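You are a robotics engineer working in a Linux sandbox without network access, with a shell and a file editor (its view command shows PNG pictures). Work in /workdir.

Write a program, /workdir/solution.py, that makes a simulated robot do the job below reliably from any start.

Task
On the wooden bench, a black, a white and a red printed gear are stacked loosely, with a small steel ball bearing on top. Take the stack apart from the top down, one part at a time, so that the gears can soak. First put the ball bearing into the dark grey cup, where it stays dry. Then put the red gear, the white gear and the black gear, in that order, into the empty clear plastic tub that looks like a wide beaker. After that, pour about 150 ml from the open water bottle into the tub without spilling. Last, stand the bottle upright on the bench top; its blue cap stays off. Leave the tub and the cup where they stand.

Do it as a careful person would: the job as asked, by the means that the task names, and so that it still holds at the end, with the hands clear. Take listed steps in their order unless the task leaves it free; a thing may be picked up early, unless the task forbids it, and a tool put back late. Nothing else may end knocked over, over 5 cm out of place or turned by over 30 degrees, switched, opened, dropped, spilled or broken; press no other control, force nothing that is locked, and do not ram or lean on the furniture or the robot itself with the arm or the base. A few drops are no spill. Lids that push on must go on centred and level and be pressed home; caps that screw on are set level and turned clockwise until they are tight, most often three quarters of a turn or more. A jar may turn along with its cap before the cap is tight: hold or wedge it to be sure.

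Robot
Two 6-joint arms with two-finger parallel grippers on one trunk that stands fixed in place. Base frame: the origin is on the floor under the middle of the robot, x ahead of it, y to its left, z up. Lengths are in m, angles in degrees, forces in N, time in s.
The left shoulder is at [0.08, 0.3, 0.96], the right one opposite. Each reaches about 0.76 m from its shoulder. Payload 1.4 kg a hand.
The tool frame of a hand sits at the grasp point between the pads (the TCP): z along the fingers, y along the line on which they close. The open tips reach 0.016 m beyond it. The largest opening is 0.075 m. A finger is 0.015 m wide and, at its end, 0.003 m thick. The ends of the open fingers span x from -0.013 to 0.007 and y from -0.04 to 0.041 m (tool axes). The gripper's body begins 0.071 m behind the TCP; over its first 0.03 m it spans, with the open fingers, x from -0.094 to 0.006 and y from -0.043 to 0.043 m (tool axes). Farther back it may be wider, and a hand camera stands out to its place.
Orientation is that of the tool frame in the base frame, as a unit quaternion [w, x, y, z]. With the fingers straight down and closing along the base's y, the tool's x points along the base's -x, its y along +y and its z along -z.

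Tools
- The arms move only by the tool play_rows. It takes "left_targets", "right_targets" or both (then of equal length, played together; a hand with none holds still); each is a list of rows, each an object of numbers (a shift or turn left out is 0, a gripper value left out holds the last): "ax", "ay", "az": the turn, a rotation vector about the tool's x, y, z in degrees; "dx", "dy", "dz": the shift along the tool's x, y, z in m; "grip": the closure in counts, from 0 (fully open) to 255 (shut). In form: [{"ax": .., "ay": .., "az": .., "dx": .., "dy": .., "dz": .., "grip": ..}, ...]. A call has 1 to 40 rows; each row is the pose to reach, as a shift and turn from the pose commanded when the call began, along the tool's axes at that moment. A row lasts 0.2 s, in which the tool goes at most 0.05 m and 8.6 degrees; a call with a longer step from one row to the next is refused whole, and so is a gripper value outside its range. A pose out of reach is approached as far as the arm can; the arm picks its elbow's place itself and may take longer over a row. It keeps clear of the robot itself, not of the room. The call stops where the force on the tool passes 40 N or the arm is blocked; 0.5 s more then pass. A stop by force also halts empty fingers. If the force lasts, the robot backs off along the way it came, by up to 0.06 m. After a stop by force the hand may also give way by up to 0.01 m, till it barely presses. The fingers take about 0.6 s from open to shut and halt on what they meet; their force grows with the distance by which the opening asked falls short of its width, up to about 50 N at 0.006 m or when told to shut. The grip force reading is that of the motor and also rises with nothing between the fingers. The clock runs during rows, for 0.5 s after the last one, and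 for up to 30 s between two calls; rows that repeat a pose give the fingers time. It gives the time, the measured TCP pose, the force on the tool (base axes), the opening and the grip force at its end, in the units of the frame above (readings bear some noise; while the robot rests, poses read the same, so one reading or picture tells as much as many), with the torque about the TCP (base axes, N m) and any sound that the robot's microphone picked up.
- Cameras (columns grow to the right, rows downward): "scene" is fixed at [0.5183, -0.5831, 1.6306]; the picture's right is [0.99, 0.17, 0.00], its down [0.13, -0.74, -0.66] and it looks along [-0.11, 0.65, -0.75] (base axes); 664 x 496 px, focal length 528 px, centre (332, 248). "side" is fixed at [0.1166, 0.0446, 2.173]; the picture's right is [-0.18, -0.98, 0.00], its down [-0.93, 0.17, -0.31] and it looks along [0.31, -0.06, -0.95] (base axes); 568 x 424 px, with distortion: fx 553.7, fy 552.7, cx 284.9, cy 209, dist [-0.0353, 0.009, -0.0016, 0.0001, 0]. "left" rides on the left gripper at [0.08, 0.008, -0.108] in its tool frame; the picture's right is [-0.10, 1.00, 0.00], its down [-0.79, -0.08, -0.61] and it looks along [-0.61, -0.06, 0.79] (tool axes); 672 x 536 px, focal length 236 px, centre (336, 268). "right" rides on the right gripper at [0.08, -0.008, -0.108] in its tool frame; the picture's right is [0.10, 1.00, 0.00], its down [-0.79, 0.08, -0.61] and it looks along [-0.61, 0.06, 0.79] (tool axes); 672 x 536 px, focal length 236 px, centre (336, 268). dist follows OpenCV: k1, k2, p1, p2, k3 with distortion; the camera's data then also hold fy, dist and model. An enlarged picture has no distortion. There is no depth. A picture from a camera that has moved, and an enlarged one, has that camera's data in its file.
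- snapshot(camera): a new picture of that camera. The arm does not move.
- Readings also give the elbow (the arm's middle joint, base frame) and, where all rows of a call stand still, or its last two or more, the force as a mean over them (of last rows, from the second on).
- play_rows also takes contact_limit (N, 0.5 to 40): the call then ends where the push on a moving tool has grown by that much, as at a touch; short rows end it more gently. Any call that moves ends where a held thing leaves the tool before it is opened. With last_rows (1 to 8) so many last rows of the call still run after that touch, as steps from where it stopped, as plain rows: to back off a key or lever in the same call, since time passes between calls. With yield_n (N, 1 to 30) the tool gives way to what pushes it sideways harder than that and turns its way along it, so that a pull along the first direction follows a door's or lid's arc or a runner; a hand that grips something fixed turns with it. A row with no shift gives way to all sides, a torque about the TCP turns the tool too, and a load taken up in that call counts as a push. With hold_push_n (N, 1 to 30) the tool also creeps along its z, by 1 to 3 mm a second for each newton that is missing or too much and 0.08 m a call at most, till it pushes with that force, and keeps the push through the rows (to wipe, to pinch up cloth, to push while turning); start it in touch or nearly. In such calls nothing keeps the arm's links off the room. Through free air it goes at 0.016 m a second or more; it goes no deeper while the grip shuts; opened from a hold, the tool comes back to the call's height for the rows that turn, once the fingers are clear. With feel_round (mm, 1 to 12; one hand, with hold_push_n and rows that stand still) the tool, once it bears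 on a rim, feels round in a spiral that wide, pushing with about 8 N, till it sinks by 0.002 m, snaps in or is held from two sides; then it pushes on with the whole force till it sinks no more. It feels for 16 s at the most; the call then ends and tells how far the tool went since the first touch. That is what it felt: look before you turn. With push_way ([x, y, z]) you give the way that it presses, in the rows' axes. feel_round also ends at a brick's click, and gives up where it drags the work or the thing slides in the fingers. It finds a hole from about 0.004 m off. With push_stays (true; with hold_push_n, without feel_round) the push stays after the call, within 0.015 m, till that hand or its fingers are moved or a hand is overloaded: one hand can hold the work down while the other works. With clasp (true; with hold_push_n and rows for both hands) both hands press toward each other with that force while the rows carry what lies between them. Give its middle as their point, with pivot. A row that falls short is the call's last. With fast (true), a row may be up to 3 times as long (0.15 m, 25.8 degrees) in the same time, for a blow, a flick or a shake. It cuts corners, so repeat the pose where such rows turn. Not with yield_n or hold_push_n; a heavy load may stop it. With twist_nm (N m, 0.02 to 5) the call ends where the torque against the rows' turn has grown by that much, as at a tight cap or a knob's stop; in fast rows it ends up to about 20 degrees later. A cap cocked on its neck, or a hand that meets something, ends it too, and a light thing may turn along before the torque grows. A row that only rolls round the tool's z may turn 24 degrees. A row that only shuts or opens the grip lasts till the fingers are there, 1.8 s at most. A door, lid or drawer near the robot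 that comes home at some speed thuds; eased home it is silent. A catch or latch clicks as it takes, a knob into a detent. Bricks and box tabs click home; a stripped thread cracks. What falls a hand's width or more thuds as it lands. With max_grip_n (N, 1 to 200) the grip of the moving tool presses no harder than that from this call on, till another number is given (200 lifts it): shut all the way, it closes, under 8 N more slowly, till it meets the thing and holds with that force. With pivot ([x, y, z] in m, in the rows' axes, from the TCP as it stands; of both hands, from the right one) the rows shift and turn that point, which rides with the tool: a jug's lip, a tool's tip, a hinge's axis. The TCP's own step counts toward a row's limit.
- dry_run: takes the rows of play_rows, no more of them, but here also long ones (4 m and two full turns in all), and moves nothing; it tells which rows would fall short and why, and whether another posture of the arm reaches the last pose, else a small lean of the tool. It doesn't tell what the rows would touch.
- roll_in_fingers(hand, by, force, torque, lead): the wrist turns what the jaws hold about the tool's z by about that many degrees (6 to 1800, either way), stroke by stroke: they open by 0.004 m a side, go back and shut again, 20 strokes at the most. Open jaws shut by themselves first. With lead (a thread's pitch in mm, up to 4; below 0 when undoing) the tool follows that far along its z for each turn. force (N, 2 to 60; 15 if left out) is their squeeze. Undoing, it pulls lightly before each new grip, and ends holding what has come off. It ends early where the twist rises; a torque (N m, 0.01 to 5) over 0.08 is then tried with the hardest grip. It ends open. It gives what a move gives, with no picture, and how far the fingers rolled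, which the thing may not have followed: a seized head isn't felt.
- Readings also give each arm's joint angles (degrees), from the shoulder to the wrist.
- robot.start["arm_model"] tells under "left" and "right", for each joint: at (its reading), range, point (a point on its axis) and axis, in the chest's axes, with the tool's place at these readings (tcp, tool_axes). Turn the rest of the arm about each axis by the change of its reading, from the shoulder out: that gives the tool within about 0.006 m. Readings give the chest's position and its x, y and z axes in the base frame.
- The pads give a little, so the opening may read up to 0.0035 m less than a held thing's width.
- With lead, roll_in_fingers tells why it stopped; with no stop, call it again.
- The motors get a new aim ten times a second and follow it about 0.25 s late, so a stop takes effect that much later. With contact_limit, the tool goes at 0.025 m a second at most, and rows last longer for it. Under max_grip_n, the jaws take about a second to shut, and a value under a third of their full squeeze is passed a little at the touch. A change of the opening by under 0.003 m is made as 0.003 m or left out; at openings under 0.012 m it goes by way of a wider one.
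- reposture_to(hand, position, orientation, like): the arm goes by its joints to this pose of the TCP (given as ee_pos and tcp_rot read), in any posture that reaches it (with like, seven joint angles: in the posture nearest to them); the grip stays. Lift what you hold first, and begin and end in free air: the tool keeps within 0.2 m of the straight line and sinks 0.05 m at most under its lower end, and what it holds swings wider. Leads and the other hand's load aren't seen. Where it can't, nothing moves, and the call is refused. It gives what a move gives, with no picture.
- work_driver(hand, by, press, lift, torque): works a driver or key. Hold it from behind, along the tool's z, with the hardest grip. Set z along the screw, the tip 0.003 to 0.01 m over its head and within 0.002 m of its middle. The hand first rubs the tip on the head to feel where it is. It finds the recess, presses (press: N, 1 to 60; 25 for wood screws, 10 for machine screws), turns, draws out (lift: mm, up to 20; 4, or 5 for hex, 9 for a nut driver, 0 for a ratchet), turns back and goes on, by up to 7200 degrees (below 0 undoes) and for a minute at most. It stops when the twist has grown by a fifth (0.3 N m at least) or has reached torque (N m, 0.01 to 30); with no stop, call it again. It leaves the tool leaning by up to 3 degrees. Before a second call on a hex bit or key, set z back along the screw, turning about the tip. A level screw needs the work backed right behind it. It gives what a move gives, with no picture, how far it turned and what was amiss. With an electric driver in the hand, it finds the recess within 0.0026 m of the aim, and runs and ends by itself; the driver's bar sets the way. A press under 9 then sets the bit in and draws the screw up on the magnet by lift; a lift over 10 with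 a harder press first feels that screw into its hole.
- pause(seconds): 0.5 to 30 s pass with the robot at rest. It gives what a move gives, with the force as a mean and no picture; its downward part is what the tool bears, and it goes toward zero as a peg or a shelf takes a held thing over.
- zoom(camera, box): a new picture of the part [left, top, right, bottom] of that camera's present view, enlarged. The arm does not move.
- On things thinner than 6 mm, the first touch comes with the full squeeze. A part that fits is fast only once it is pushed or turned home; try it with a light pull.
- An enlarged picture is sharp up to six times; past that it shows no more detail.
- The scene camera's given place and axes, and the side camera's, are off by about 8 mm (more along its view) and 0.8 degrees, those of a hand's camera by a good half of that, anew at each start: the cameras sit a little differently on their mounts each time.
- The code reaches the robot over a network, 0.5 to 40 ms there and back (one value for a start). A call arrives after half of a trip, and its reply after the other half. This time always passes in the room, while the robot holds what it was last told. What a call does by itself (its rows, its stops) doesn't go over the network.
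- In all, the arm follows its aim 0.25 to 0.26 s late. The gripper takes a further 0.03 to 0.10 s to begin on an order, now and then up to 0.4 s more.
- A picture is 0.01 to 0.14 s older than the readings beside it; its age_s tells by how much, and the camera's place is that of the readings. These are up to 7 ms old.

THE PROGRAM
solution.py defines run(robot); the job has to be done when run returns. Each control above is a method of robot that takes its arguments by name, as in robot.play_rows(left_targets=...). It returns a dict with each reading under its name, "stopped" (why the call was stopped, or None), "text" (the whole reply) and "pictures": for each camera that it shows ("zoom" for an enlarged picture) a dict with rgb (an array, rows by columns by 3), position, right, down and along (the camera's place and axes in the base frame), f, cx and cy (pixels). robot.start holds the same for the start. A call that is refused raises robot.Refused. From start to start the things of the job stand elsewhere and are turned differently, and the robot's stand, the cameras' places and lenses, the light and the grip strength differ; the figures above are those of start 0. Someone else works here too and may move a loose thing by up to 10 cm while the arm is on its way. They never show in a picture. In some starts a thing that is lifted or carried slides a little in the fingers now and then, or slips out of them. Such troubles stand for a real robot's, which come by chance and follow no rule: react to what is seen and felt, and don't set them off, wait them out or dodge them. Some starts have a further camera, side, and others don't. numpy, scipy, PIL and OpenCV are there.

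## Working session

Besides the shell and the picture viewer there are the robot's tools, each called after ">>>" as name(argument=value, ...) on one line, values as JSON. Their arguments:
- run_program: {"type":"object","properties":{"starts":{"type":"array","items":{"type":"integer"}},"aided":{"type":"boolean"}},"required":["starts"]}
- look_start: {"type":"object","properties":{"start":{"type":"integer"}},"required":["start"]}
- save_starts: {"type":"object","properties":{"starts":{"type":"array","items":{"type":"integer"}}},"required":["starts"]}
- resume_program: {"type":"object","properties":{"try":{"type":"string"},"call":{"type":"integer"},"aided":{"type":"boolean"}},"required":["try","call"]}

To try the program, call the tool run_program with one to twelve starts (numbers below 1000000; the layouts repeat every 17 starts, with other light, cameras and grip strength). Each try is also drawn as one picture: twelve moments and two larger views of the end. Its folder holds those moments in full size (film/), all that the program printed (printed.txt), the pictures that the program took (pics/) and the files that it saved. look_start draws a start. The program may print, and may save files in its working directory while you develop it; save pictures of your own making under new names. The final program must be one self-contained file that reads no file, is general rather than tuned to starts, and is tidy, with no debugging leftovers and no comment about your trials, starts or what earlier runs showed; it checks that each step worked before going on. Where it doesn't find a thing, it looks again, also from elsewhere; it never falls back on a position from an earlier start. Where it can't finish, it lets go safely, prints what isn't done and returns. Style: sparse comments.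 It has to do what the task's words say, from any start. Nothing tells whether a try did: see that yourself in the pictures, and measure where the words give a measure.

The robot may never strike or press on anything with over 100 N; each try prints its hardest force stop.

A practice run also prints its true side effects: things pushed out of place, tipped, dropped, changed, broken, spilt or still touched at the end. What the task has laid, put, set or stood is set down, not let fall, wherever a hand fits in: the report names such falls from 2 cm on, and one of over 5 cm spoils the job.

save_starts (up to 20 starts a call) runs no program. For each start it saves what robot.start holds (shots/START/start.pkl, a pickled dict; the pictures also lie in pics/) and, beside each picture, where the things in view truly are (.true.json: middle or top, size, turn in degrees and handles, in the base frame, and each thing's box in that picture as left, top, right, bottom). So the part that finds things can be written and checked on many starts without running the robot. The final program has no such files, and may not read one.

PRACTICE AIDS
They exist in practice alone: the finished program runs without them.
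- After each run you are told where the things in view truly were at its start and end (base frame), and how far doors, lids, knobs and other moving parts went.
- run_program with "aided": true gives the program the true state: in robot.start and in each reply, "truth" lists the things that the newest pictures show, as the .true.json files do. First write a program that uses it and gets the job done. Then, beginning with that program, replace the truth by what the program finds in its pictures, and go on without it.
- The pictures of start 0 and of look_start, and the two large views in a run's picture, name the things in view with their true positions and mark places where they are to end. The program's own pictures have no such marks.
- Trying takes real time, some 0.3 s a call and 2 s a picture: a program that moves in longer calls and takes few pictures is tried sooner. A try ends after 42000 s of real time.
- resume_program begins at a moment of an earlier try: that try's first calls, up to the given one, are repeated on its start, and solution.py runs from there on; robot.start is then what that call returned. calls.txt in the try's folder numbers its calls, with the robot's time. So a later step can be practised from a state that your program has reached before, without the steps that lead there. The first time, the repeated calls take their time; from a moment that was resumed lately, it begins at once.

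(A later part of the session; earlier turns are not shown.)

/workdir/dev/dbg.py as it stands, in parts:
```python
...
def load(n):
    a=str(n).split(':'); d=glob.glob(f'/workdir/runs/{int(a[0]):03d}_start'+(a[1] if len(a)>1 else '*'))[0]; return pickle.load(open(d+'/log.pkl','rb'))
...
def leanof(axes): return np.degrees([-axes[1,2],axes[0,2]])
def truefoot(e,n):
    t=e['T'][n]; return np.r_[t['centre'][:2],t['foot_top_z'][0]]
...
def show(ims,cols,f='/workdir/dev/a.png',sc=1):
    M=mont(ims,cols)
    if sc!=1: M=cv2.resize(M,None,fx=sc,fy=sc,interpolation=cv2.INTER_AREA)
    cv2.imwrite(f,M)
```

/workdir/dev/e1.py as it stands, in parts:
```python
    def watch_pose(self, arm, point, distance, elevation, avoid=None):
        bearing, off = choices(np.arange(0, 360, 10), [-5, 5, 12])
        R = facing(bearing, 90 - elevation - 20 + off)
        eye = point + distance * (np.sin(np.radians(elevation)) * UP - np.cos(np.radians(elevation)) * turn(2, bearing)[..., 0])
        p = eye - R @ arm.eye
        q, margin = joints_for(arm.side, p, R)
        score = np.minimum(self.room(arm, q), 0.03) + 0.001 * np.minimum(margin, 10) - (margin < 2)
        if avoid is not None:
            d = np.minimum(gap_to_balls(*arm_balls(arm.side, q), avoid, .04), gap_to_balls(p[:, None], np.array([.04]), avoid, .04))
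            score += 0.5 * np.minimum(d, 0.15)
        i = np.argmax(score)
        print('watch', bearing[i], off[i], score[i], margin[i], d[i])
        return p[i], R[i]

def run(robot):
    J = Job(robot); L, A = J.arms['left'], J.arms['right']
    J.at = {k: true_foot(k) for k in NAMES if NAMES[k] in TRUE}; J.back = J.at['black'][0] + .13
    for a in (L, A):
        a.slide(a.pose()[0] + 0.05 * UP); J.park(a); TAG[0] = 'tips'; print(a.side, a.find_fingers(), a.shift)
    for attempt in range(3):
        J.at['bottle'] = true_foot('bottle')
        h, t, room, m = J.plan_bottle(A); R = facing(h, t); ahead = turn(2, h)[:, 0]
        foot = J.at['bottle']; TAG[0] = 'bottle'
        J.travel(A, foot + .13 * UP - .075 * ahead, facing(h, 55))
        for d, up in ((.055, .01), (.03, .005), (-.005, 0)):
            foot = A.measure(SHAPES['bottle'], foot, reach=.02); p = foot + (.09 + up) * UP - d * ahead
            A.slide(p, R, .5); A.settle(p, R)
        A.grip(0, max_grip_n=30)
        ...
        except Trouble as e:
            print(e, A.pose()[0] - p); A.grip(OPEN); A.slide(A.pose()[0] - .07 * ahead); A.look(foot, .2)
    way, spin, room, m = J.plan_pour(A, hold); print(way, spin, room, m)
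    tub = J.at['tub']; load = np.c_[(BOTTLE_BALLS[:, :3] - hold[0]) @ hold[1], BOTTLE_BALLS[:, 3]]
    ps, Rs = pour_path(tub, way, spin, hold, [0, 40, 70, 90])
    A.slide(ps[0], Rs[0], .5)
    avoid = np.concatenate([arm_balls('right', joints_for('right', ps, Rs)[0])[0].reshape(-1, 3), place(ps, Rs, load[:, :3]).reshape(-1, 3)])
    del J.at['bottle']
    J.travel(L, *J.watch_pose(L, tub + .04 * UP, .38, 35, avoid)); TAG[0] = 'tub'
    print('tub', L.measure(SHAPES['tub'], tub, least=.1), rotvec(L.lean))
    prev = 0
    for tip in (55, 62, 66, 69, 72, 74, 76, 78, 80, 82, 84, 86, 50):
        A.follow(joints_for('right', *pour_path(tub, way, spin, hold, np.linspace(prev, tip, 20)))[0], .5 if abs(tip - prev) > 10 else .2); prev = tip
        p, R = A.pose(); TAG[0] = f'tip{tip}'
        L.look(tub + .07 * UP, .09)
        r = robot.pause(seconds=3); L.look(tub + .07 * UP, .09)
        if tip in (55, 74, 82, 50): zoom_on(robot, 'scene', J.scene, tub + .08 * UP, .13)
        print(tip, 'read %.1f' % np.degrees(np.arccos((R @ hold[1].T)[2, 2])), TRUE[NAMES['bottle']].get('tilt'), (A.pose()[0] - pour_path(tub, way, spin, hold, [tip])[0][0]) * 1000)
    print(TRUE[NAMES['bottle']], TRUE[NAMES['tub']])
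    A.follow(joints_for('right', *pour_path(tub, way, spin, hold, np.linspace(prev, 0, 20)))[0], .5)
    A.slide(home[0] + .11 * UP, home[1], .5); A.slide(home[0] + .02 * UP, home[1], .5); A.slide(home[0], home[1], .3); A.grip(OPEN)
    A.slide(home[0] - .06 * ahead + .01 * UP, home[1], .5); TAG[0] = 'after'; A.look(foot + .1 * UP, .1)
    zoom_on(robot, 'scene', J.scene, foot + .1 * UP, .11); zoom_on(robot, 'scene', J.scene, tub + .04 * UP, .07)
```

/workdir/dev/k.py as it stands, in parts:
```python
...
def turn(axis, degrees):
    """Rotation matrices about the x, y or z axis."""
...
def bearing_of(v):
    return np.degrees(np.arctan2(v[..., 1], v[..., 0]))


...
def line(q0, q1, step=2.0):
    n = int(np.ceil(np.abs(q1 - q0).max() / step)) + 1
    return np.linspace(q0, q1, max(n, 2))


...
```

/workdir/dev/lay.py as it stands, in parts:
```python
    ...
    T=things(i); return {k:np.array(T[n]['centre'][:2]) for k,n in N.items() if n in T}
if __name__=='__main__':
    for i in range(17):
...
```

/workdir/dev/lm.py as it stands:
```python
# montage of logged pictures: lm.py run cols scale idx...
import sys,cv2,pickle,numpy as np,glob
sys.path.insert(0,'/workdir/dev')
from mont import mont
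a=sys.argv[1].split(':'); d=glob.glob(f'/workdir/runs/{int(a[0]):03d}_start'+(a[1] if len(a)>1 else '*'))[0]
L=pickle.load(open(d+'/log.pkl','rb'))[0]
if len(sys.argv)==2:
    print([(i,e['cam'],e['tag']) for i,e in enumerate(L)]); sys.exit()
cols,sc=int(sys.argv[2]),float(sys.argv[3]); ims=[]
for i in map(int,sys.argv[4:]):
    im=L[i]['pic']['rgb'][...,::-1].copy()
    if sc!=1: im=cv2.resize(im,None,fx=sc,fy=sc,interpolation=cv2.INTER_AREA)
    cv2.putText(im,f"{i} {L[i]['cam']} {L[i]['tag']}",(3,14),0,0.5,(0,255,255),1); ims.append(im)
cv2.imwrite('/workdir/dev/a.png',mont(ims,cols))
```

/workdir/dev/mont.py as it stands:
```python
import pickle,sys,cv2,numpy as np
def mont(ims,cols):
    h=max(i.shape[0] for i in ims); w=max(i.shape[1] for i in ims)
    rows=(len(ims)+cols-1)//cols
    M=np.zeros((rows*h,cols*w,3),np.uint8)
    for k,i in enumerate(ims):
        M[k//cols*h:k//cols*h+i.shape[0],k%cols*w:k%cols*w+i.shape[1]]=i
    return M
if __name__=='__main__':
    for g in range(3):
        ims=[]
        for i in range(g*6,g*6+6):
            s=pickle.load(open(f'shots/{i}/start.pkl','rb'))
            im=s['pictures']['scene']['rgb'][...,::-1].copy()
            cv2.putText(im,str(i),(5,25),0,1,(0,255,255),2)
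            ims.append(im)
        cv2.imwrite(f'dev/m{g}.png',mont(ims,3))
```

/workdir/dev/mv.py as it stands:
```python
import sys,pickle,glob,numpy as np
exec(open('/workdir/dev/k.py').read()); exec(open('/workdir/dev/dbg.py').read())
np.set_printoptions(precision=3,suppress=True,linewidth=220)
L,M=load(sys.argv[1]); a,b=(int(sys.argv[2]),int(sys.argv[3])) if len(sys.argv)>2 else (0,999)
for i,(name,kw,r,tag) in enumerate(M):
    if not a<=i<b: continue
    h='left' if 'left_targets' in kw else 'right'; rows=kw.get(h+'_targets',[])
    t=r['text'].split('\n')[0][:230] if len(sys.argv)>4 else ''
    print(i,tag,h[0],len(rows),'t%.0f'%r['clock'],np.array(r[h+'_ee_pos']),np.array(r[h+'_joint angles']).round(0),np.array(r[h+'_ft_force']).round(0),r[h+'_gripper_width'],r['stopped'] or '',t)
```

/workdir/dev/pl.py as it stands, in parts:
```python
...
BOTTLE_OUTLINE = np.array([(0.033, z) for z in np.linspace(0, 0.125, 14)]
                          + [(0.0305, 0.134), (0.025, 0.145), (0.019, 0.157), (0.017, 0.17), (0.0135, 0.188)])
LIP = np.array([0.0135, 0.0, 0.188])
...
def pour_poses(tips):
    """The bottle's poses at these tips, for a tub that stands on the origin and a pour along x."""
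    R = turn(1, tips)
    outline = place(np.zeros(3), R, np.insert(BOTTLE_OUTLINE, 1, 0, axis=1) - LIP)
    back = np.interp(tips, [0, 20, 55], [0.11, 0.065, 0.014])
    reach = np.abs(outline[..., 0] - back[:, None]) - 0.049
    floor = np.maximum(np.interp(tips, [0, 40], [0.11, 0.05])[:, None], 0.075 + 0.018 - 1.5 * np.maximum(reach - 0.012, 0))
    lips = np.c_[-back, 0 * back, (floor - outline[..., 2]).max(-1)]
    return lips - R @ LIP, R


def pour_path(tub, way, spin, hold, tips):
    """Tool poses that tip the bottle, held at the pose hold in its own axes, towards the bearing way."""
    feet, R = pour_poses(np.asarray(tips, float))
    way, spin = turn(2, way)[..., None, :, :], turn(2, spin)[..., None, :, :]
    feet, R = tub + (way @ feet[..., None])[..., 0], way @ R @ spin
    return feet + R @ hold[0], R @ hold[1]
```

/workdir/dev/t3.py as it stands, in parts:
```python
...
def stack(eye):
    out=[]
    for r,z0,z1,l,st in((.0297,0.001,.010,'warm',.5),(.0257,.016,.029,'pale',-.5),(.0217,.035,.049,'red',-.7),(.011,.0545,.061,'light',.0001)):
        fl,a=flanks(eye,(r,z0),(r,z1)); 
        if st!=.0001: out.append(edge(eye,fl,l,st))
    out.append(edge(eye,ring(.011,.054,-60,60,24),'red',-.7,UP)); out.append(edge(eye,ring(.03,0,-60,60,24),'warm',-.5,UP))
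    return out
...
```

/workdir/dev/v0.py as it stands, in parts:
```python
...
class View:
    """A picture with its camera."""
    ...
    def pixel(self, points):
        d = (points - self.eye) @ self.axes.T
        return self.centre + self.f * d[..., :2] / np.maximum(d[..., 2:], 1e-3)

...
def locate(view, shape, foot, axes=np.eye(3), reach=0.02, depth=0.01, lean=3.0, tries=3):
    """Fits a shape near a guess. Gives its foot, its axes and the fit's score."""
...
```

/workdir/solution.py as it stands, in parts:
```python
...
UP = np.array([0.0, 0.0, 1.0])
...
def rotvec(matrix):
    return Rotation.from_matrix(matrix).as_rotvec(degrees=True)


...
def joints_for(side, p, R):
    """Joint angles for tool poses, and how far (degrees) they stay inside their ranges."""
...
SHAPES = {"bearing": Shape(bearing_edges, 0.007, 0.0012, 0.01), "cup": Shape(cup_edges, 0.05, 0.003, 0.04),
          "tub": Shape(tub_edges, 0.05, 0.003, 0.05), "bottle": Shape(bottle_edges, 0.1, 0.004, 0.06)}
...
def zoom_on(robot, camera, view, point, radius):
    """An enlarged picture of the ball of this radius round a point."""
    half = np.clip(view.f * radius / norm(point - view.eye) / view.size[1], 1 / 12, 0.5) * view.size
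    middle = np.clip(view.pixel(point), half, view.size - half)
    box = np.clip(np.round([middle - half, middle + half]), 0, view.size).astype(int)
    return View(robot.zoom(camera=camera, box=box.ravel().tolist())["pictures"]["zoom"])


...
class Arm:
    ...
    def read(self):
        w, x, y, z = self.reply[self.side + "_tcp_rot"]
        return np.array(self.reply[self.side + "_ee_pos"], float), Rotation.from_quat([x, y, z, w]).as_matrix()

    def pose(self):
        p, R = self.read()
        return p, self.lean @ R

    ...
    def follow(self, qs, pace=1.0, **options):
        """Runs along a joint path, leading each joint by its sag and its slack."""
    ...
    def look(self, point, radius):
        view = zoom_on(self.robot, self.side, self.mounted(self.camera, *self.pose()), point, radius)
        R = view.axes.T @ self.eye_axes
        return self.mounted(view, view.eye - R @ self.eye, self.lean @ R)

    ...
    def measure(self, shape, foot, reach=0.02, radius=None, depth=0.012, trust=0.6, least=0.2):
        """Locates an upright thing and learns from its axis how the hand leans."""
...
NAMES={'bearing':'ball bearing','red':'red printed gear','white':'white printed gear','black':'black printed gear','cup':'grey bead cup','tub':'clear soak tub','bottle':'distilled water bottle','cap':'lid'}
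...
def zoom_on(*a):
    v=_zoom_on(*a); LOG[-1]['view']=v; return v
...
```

>>> run_program(starts=[1], aided=true)

```text
start 1: the program ran to its end; ended at 122 s after 88 calls; force stops 0; side effects: none; picture: runs/011_start1/film.png
truly, at the start (base frame, m): ball bearing middle [0.54, 0.07, 0.907], turned -90.0 degrees; grey bead cup middle [0.506, 0.191, 0.888], turned 105.0 degrees; red printed gear middle [0.54, 0.07, 0.894], turned -90.0 degrees; clear soak tub middle [0.442, -0.042, 0.888], turned -91.0 degrees; white printed gear middle [0.54, 0.07, 0.874], turned -90.0 degrees; black printed gear middle [0.54, 0.07, 0.857], turned -90.0 degrees; distilled water bottle middle [0.504, -0.189, 0.944], turned 80.0 degrees; finishing bench top top [0.68, 0.21, 0.85], turned -90.0 degrees; lid middle [0.6, -0.28, 0.858], turned -90.0 degrees; support scrap middle [0.695, 0.223, 0.86], turned -97.0 degrees; sponge middle [0.73, 0.34, 0.866]; grey printed cover plate middle [0.73, -0.295, 0.86], turned 0.0 degrees; yellow scrap tray middle [0.725, 0.215, 0.87], turned 0.0 degrees; support scrap middle [0.725, 0.215, 0.86], turned -88.0 degrees; tools drawer middle [0.623, 0.46, 0.652], slid to 0.0 (shut 0.0, open 0.38); sanding block middle [0.74, -0.19, 0.865], turned -5.0 degrees
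truly, at the end (base frame, m): ball bearing middle [0.54, 0.07, 0.907], turned -90.0 degrees; grey bead cup middle [0.506, 0.191, 0.888], turned 105.0 degrees; red printed gear middle [0.54, 0.07, 0.894], turned -90.0 degrees; clear soak tub middle [0.442, -0.042, 0.888], turned -91.0 degrees; white printed gear middle [0.54, 0.07, 0.874], turned -90.0 degrees; black printed gear middle [0.54, 0.07, 0.857], turned -90.0 degrees; distilled water bottle middle [0.509, -0.186, 0.944], turned 85.0 degrees; finishing bench top top [0.68, 0.21, 0.85], turned -90.0 degrees; lid middle [0.6, -0.28, 0.858], turned -90.0 degrees; sanding block middle [0.74, -0.19, 0.865], turned -5.0 degrees; white filament offcut middle [0.685, -0.36, 0.851], turned -110.0 degrees; grey printed cover plate middle [0.73, -0.295, 0.86], turned 0.0 degrees; brass insert of the grey block middle [0.725, -0.08, 0.866], slid to 0.0 (shut 0.0, open 0.006); grey printed block middle [0.725, -0.08, 0.857], turned -90.0 degrees; brass insert of the green block middle [0.715, 0.0, 0.866], slid to 0.0 (shut 0.0, open 0.006); green printed block middle [0.715, 0.0, 0.857], turned -90.0 degrees
truly, parts that move: tools drawer slides from 0 (shut) to 380 (open) mm: 0 at the start, 0 to 0 on the way, 0 at the end; brass insert of the grey block slides from 0 (shut) to 6 (open) mm: 0 at the start, 0 to 0 on the way, 0 at the end; brass insert of the green block slides from 0 (shut) to 6 (open) mm: 0 at the start, 0 to 0 on the way, 0 at the end; brass insert of the white block slides from 0 (shut) to 6 (open) mm: 0 at the start, 0 to 0 on the way, 0 at the end
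left 0.4907340109348297 [ 0.0013  0.0037 -0.0068]
right 0.33792203664779663 [-0.0039  0.001  -0.0045]
lift [-0.0122 -0.0029  0.0257] 0.0614 [ 0.493 -0.192  0.871]
lift [-0.0006 -0.0005  0.1074] 0.0614 [ 0.503 -0.189  0.956]
100 -20 0.028176051985378824 17.052492560860586
watch 300 -5 0.08892574634606032 20.58522806405567 0.09785149269212065
tub None [0. 0. 0.]
55 read 52.3 52 [-4.0896  7.4444  0.693 ]
62 read 61.5 61 [0.7769 1.3382 1.4115]
66 read 66.0 65 [-1.0485  0.8512 -2.7071]
69 read 68.3 67 [1.1856 1.2593 2.8301]
72 read 72.0 71 [-0.034   0.3043 -1.0713]
74 read 73.7 72 [ 0.8458 -0.4136 -0.3824]
76 read 76.2 75 [-0.5535  1.1491  0.3946]
78 read 77.8 76 [0.4685 0.2919 0.4016]
80 read 80.1 78 [-0.0884  0.6141 -0.2612]
82 read 81.7 80 [-0.4239  0.5154 -0.1931]
84 read 83.7 82 [0.062  0.5955 0.7351]
86 read 86.3 83 [ 0.5693  0.3544 -0.4326]
50 read 51.7 49 [ 0.0526 -5.5594 -1.9905]
{'name': 'distilled water bottle', 'centre': [0.455, -0.144, 0.994], 'size': [0.066, 0.066, 0.188], 'yaw': 160.0, 'tilt': 49, 'foot_top_z': [0.897, 1.09]} {'name': 'clear soak tub', 'centre': [0.442, -0.042, 0.888], 'size': [0.1, 0.098, 0.075], 'yaw': -91.0, 'tilt': 0, 'foot_top_z': [0.85, 0.925]}
```

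```bash
cd /workdir; python3 dev/lm.py 11; python3 dev/lm.py 11 5 0.58 5 7 10 12 14 16 18 21 23 25 27 30 32 33 34
```

```text
[(0, 'left', 'tips'), (1, 'right', 'tips'), (2, 'right', 'bottle'), (3, 'right', 'bottle'), (4, 'right', 'bottle'), (5, 'left', 'tub'), (6, 'left', 'tip55'), (7, 'left', 'tip55'), (8, 'scene', 'tip55'), (9, 'left', 'tip62'), (10, 'left', 'tip62'), (11, 'left', 'tip66'), (12, 'left', 'tip66'), (13, 'left', 'tip69'), (14, 'left', 'tip69'), (15, 'left', 'tip72'), (16, 'left', 'tip72'), (17, 'left', 'tip74'), (18, 'left', 'tip74'), (19, 'scene', 'tip74'), (20, 'left', 'tip76'), (21, 'left', 'tip76'), (22, 'left', 'tip78'), (23, 'left', 'tip78'), (24, 'left', 'tip80'), (25, 'left', 'tip80'), (26, 'left', 'tip82'), (27, 'left', 'tip82'), (28, 'scene', 'tip82'), (29, 'left', 'tip84'), (30, 'left', 'tip84'), (31, 'left', 'tip86'), (32, 'left', 'tip86'), (33, 'left', 'tip50'), (34, 'left', 'tip50'), (35, 'scene', 'tip50'), (36, 'right', 'after'), (37, 'scene', 'after'), (38, 'scene', 'after')]
```

View /workdir/dev/a.png

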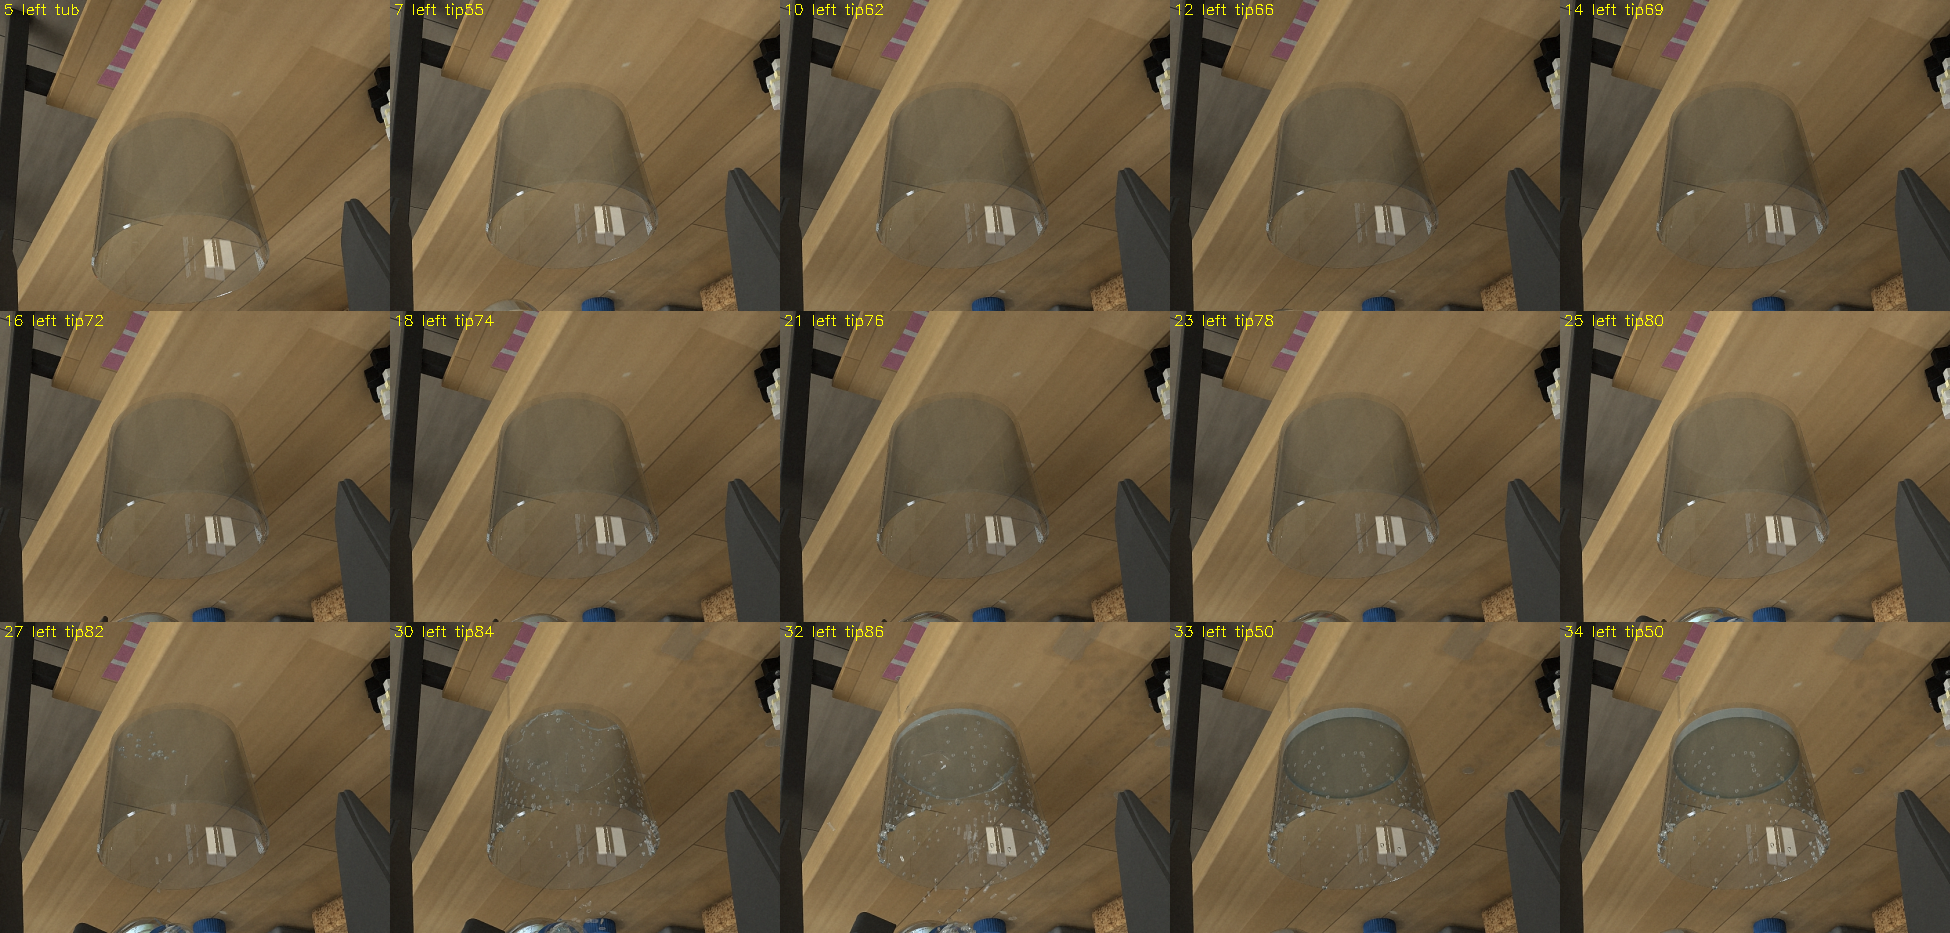

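```bash
cd /workdir; python3 dev/lm.py 11 3 1 30 32 34 28 37 38
```

```text
(no output)
```

View /workdir/dev/a.png

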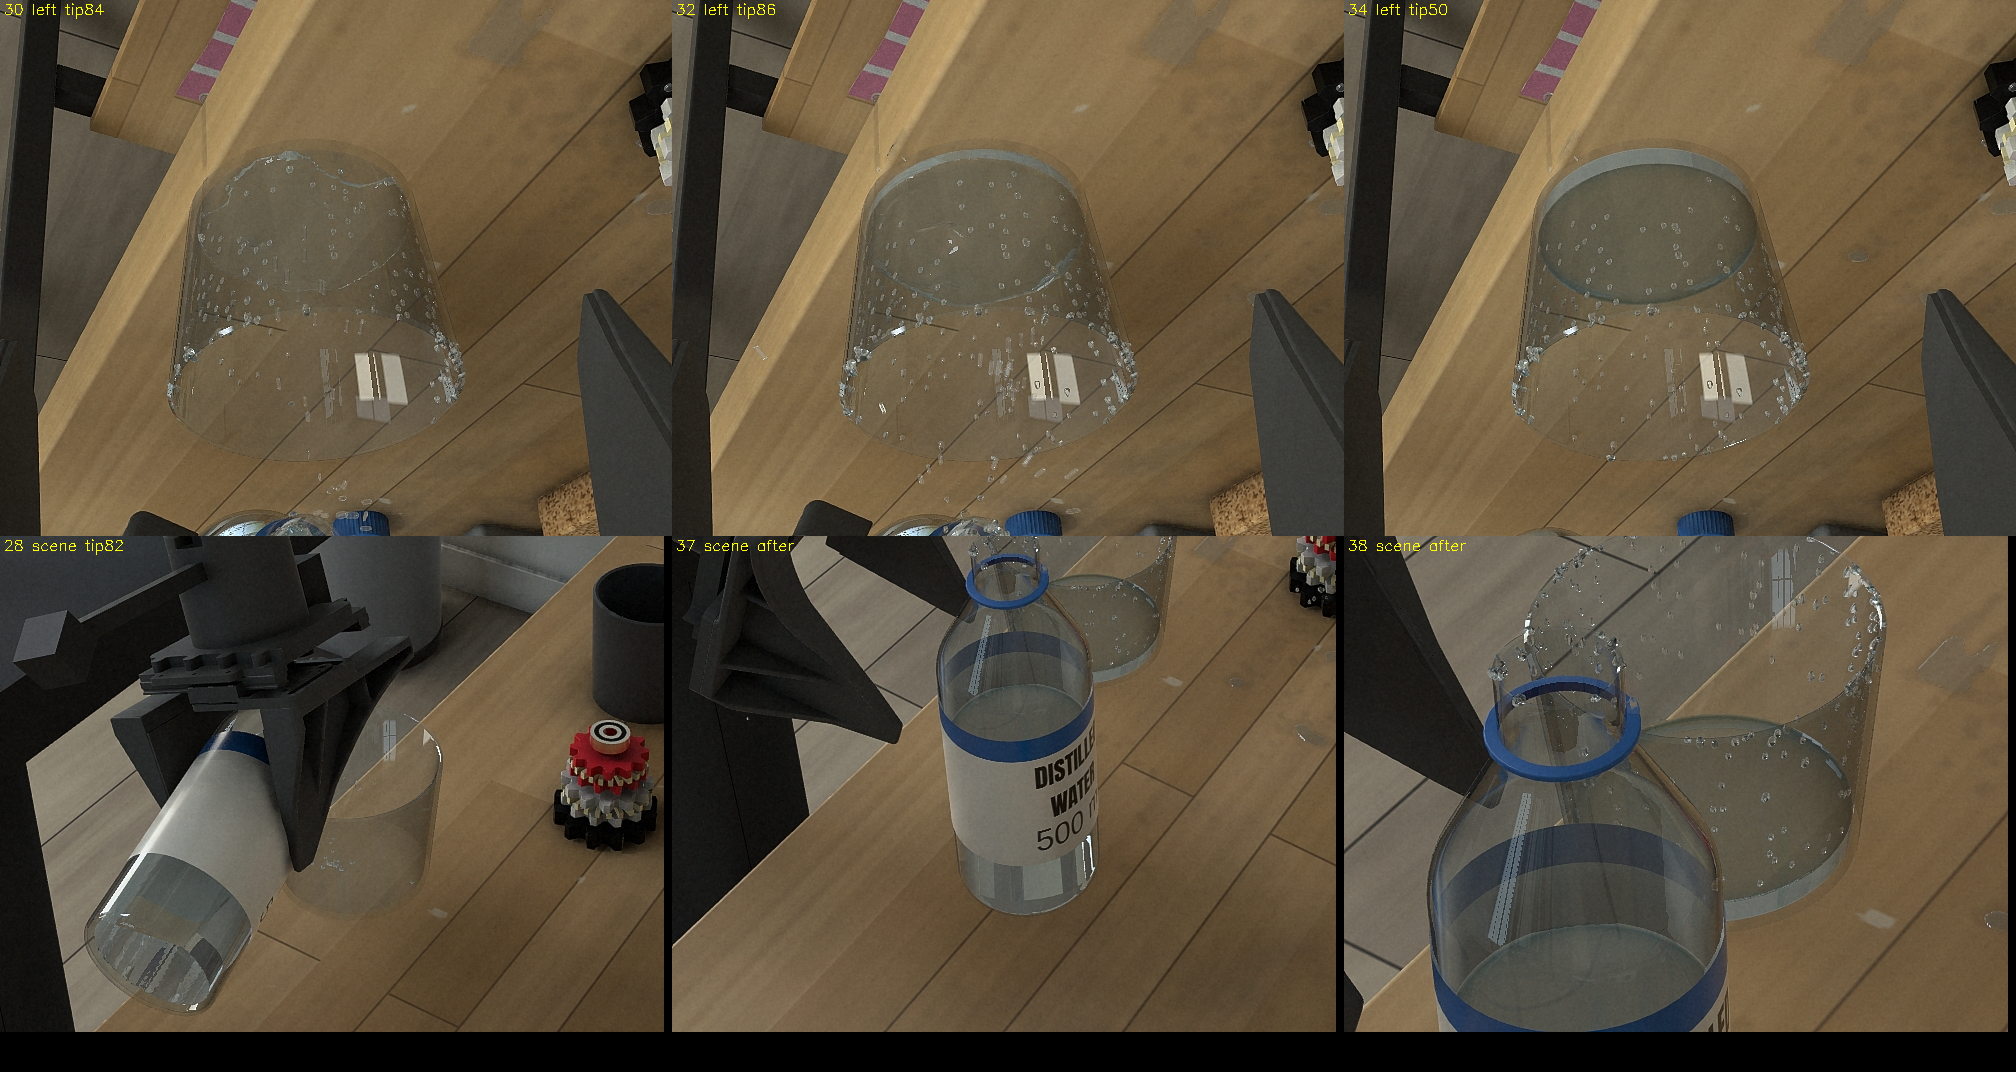

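```bash
cd /workdir
python3 - <<'E'
p='dev/pl.py'; s=open(p).read()
a=s.index("    back = np.interp"); b=s.index("    lips = ")
s=s[:a]+'''    back = np.interp(tips, [0, 20, 55, 75], [0.09, 0.06, 0.03, 0.017])
    outside = np.abs(np.abs(outline[..., 0] - back[:, None]) - 0.048)
    rim = 0.075 + np.interp(tips, [55, 75], [0.025, 0.01])[:, None] - np.maximum(outside - 0.005, 0)
    floor = np.maximum(np.interp(tips, [0, 40], [0.11, 0.05])[:, None], rim)
'''+s[b:]
s=s.replace("+ [(0.0305, 0.134), (0.025, 0.145), (0.019, 0.157), (0.017, 0.17), (0.0135, 0.188)])","+ list(np.linspace((0.0305, 0.134), (0.0135, 0.168), 8)) + [(0.017, 0.17), (0.0135, 0.188)])")
open(p,'w').write(s)
p='dev/e1.py'; s=open(p).read()
s=s.replace("print('tub', L.measure(SHAPES['tub'], tub, least=.1), rotvec(L.lean))","tl = L.measure(SHAPES['tub'], tub, least=.1, reach=.04, depth=.02); print('tub', tl - tub, rotvec(L.lean))")
a=s.index("    for tip in (55"); b=s.index("    print(TRUE[NAMES['bottle']]")
s=s[:a]+'''    for tip in (55, 70, 74, 79, 84, 88, 50):
        A.follow(joints_for('right', *pour_path(tub, way, spin, hold, np.linspace(prev, tip, 20)))[0], .5 if abs(tip - prev) > 10 else .4); prev = tip
        p, R = A.pose(); TAG[0] = f'tip{tip}'
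        for k in range(3 if tip > 72 else 1):
            L.look(tl + .065 * UP, .085); robot.pause(seconds=1.5)
        print(tip, 'read %.1f' % np.degrees(np.arccos((R @ hold[1].T)[2, 2])), TRUE[NAMES['bottle']].get('tilt'), TRUE[NAMES['bottle']]['centre'], (A.pose()[0] - pour_path(tub, way, spin, hold, [tip])[0][0]) * 1000)
'''+s[b:].replace("    print(TRUE[NAMES['bottle']], TRUE[NAMES['tub']])\n","")
s=s.replace("    for attempt in range(3):","    TAG[0]='before'; zoom_on(robot, 'scene', J.scene, J.at['bottle'] + .1 * UP, .11)\n    for attempt in range(3):")
s=s.replace("tub + .04 * UP, .38, 35","tub + .04 * UP, .36, 28").replace("[-5, 5, 12]","[5, 12]")
open(p,'w').write(s)
E
cat dev/{k,v0,s,a,pl,j0,e1,hook}.py > solution.py; python3 - <<'E'
for f in('k','v0','s','a','pl'): exec(open(f'/workdir/dev/{f}.py').read())
tips=np.array([0,10,20,30,40,50,55,60,70,75,80,85,90,95.]); f,R=pour_poses(tips); print(np.c_[tips,(f+R@LIP)[:,::2]*1000].round().T)
E
```

```text
[[  0.  10.  20.  30.  40.  50.  55.  60.  70.  75.  80.  85.  90.  95.]
 [-90. -75. -60. -51. -43. -34. -30. -27. -20. -17. -17. -17. -17. -17.]
 [298. 284. 263. 238. 207. 186. 174. 161. 133. 117. 102.  96.  92.  89.]]
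```

>>> run_program(starts=[4], aided=true)

```text
start 4: the program ran to its end; ended at 100 s after 74 calls; force stops 0; side effects: none; picture: runs/012_start4/film.png
truly, at the start (base frame, m): ball bearing middle [0.59, 0.02, 0.907], turned -90.0 degrees; grey bead cup middle [0.555, 0.173, 0.888], turned 23.0 degrees; red printed gear middle [0.59, 0.02, 0.894], turned -90.0 degrees; clear soak tub middle [0.566, -0.102, 0.888], turned -158.0 degrees; white printed gear middle [0.59, 0.02, 0.874], turned -90.0 degrees; black printed gear middle [0.59, 0.02, 0.857], turned -90.0 degrees; distilled water bottle middle [0.575, -0.241, 0.944], turned -128.0 degrees; finishing bench top top [0.73, 0.16, 0.85], turned -90.0 degrees; lid middle [0.65, -0.33, 0.858], turned -90.0 degrees; white filament offcut middle [0.735, -0.41, 0.851], turned -110.0 degrees; support scrap middle [0.745, 0.173, 0.86], turned -97.0 degrees; tools drawer middle [0.673, 0.41, 0.652], slid to 0.0 (shut 0.0, open 0.38); sponge middle [0.78, 0.29, 0.866]; grey printed cover plate middle [0.78, -0.345, 0.86], turned 0.0 degrees; sanding block middle [0.79, -0.24, 0.865], turned -5.0 degrees; yellow scrap tray middle [0.775, 0.165, 0.87], turned 0.0 degrees
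truly, at the end (base frame, m): ball bearing middle [0.59, 0.02, 0.907], turned -90.0 degrees; grey bead cup middle [0.555, 0.173, 0.888], turned 23.0 degrees; red printed gear middle [0.59, 0.02, 0.894], turned -90.0 degrees; clear soak tub middle [0.566, -0.102, 0.888], turned -158.0 degrees; white printed gear middle [0.59, 0.02, 0.874], turned -90.0 degrees; black printed gear middle [0.59, 0.02, 0.857], turned -90.0 degrees; distilled water bottle middle [0.578, -0.242, 0.944], turned -129.0 degrees; finishing bench top top [0.73, 0.16, 0.85], turned -90.0 degrees; lid middle [0.65, -0.33, 0.858], turned -90.0 degrees; sanding block middle [0.79, -0.24, 0.865], turned -5.0 degrees; white filament offcut middle [0.735, -0.41, 0.851], turned -110.0 degrees; grey printed cover plate middle [0.78, -0.345, 0.86], turned 0.0 degrees; grey printed block middle [0.775, -0.13, 0.857], turned -90.0 degrees; support scrap middle [0.745, 0.173, 0.86], turned -97.0 degrees; green printed block middle [0.765, -0.05, 0.857], turned -90.0 degrees; white printed block middle [0.77, 0.03, 0.857], turned -90.0 degrees
truly, parts that move: tools drawer slides from 0 (shut) to 380 (open) mm: 0 at the start, 0 to 0 on the way, 0 at the end; brass insert of the grey block slides from 0 (shut) to 6 (open) mm: 0 at the start, 0 to 0 on the way, 0 at the end; brass insert of the green block slides from 0 (shut) to 6 (open) mm: 0 at the start, 0 to 0 on the way, 0 at the end
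left 0.46065741777420044 [-0.0036 -0.0028  0.006 ]
right 0.42582398653030396 [-0.0052 -0.0022  0.0047]
lift [-0.012  -0.0025  0.0159] 0.0605 [ 0.562 -0.243  0.861]
lift [-0.0007  0.0008  0.1081] 0.0605 [ 0.574 -0.241  0.955]
90 -30 0.007950560881724125 27.03658211539365
watch 290 5 0.09115803200674102 30.17576772058093 0.10231606401348206
tub [ 0.0027  0.0047 -0.0016] [ 0.2196 -1.0129  0.    ]
55 read 52.6 52 [0.566, -0.212, 0.98] [0.9427 8.2442 2.3099]
70 read 69.0 68 [0.566, -0.215, 0.963] [0.8427 3.1055 2.1654]
74 read 73.6 73 [0.566, -0.216, 0.952] [ 0.4427  0.8798 -4.0353]
79 read 79.0 78 [0.566, -0.215, 0.951] [0.7427 1.9038 2.6475]
84 read 83.8 83 [0.566, -0.217, 0.947] [-0.1573 -0.8733 -2.4614]
88 read 87.9 87 [0.567, -0.216, 0.957] [0.9427 0.0218 4.2201]
50 read 51.9 51 [0.567, -0.221, 0.978] [ 1.6427 -3.0275 -4.4167]
```

```bash
cd /workdir; python3 dev/lm.py 12
```

```text
[(0, 'left', 'tips'), (1, 'right', 'tips'), (2, 'scene', 'before'), (3, 'right', 'bottle'), (4, 'right', 'bottle'), (5, 'right', 'bottle'), (6, 'left', 'tub'), (7, 'left', 'tip55'), (8, 'left', 'tip70'), (9, 'left', 'tip74'), (10, 'left', 'tip74'), (11, 'left', 'tip74'), (12, 'left', 'tip79'), (13, 'left', 'tip79'), (14, 'left', 'tip79'), (15, 'left', 'tip84'), (16, 'left', 'tip84'), (17, 'left', 'tip84'), (18, 'left', 'tip88'), (19, 'left', 'tip88'), (20, 'left', 'tip88'), (21, 'left', 'tip50'), (22, 'right', 'after'), (23, 'scene', 'after'), (24, 'scene', 'after')]
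```

```bash
cd /workdir; python3 dev/lm.py 12 4 0.75 9 12 13 15 16 17 18 19 20 21 2 23
```

```text
(no output)
```

View /workdir/dev/a.png

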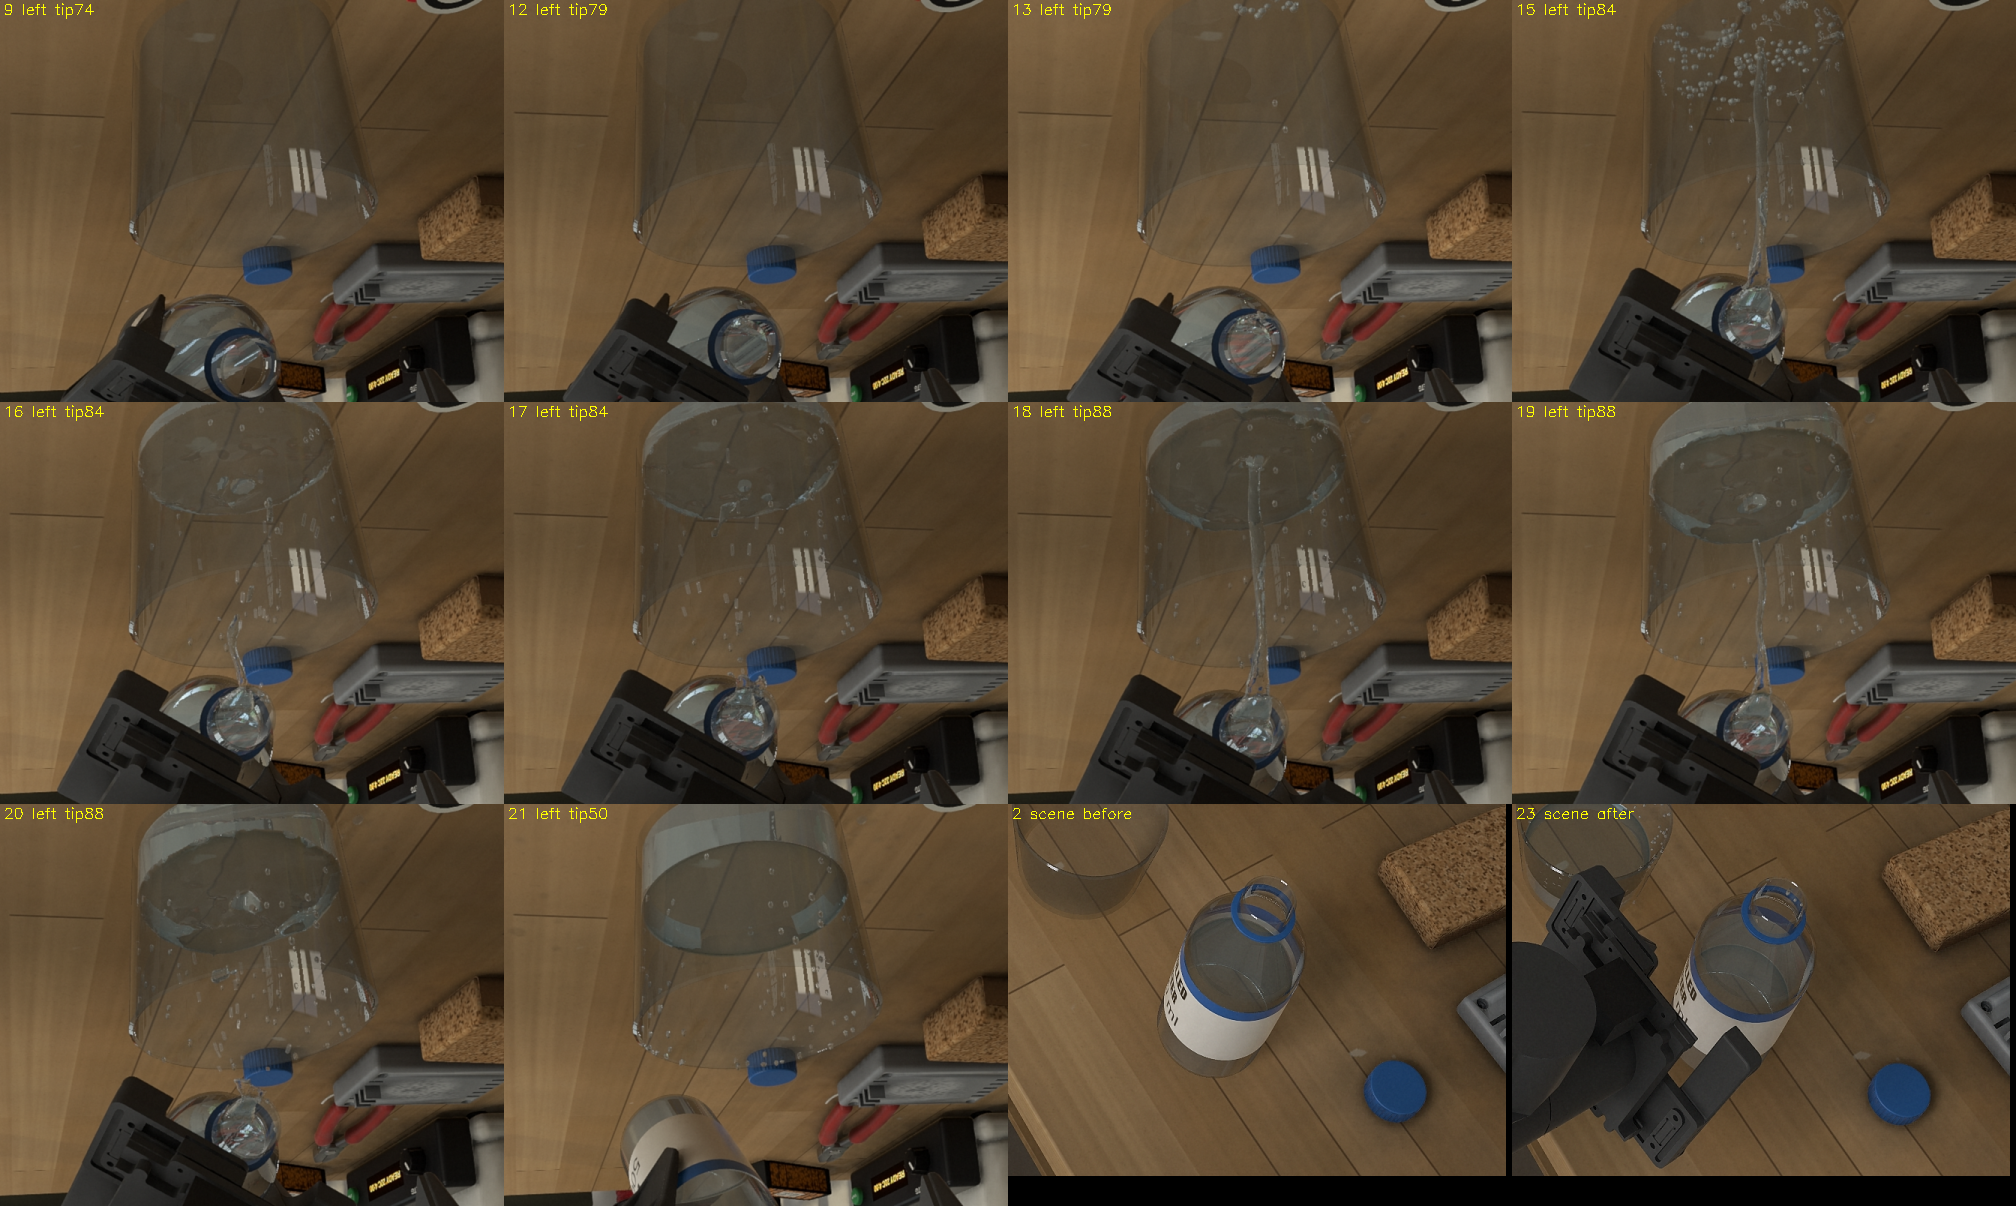

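```bash
cd /workdir; cat > dev/t8.py <<'E'
for f in('k','v0','s','dbg'): exec(open(f'/workdir/dev/{f}.py').read())
def unwrap(v,foot,axes,rad,a0,a1,z0,z1,s=4000,n=200):
    to=(v.eye-foot)@axes; R=axes@turn(2,bearing_of(to))
    a,z=np.meshgrid(np.radians(np.linspace(a0,a1,n)),np.arange(z1,z0,-1/s)); r=rad(z)
    P=np.stack([r*np.cos(a),r*np.sin(a),z],-1)@R.T+foot
    im=cv2.remap(v.rgb[...,::-1],(v.pixel(P)-.5).astype(np.float32),None,cv2.INTER_CUBIC); im=np.clip(im*1.7,0,255).astype(np.uint8)
    for t in np.arange(0,.2,.01):
        y=int(round((z1-t)*s)); cv2.line(im,(0,y),(8,y),(0,255,0)); cv2.line(im,(n//2-3,y),(n//2+3,y),(0,255,0)); cv2.putText(im,'%d'%round(t*1000),(9,y+4),0,.35,(0,255,255))
    return im
if __name__=='__main__':
  ims=[]
  rt=lambda z:.0384+(z-.003)*(.0462-.0384)/.072
  L=load(12)[0]; e=L[6]; v=View(e['pic']); f,A,s=locate(v,SHAPES['tub'],truefoot(e,'clear soak tub'),reach=.03,lean=2); print(f,leanof(A),s)
  f,A,s=locate(View(L[7]['pic']),SHAPES['tub'],f,reach=.01,lean=2); print(f,leanof(A),s)
  for i in(7,17,19,21):
    v=View(L[i]['pic']); ims.append(np.vstack([unwrap(v,f,A,rt,-85,85,-.005,.05),unwrap(v,f,A,rt,95,265,-.005,.05)]))
  for run,i in((12,2),(12,23),(11,37)):
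    e=load(run)[0][i]; v=View(e['pic']); f,A,s=locate(v,SHAPES['bottle'],truefoot(e,'distilled water bottle'),reach=.03,lean=1); print(f,leanof(A),s)
    ims.append(unwrap(v,f,A,lambda z:.0315+0*z,100,260,.02,.13))
  L=load(11)[0]; v=View(L[7]['pic']); f,A,s=locate(v,SHAPES['tub'],truefoot(L[7],'clear soak tub'),reach=.04,lean=2); print(f,leanof(A),s)
  v=View(L[34]['pic']); ims.append(np.vstack([unwrap(v,f,A,rt,-85,85,-.005,.05),unwrap(v,f,A,rt,95,265,-.005,.05)]))
  show(ims,8,sc=1.2)
E
python3 dev/t8.py
```

```text
[ 0.56465902 -0.09715854  0.84807272] [-0.16534151  1.59036013] 0.3763280148542154
[ 0.56788959 -0.09570287  0.84907463] [-0.03947577  0.67583131] 0.35789302215678115
[ 0.57178439 -0.22462918  0.85630886] [ 0.81775292 -0.23348016] 0.48644706897245854
[ 0.57497677 -0.22580807  0.85751765] [ 0.87376626 -0.34329248] 0.3882171271643225
[ 0.51172987 -0.17176209  0.8636991 ] [ 1.6695145 -0.1969184] 0.36366258988910477
[ 0.44324736 -0.06840177  0.8853286 ] [-6.15045806 -2.60379706] 0.4178163665780135
```

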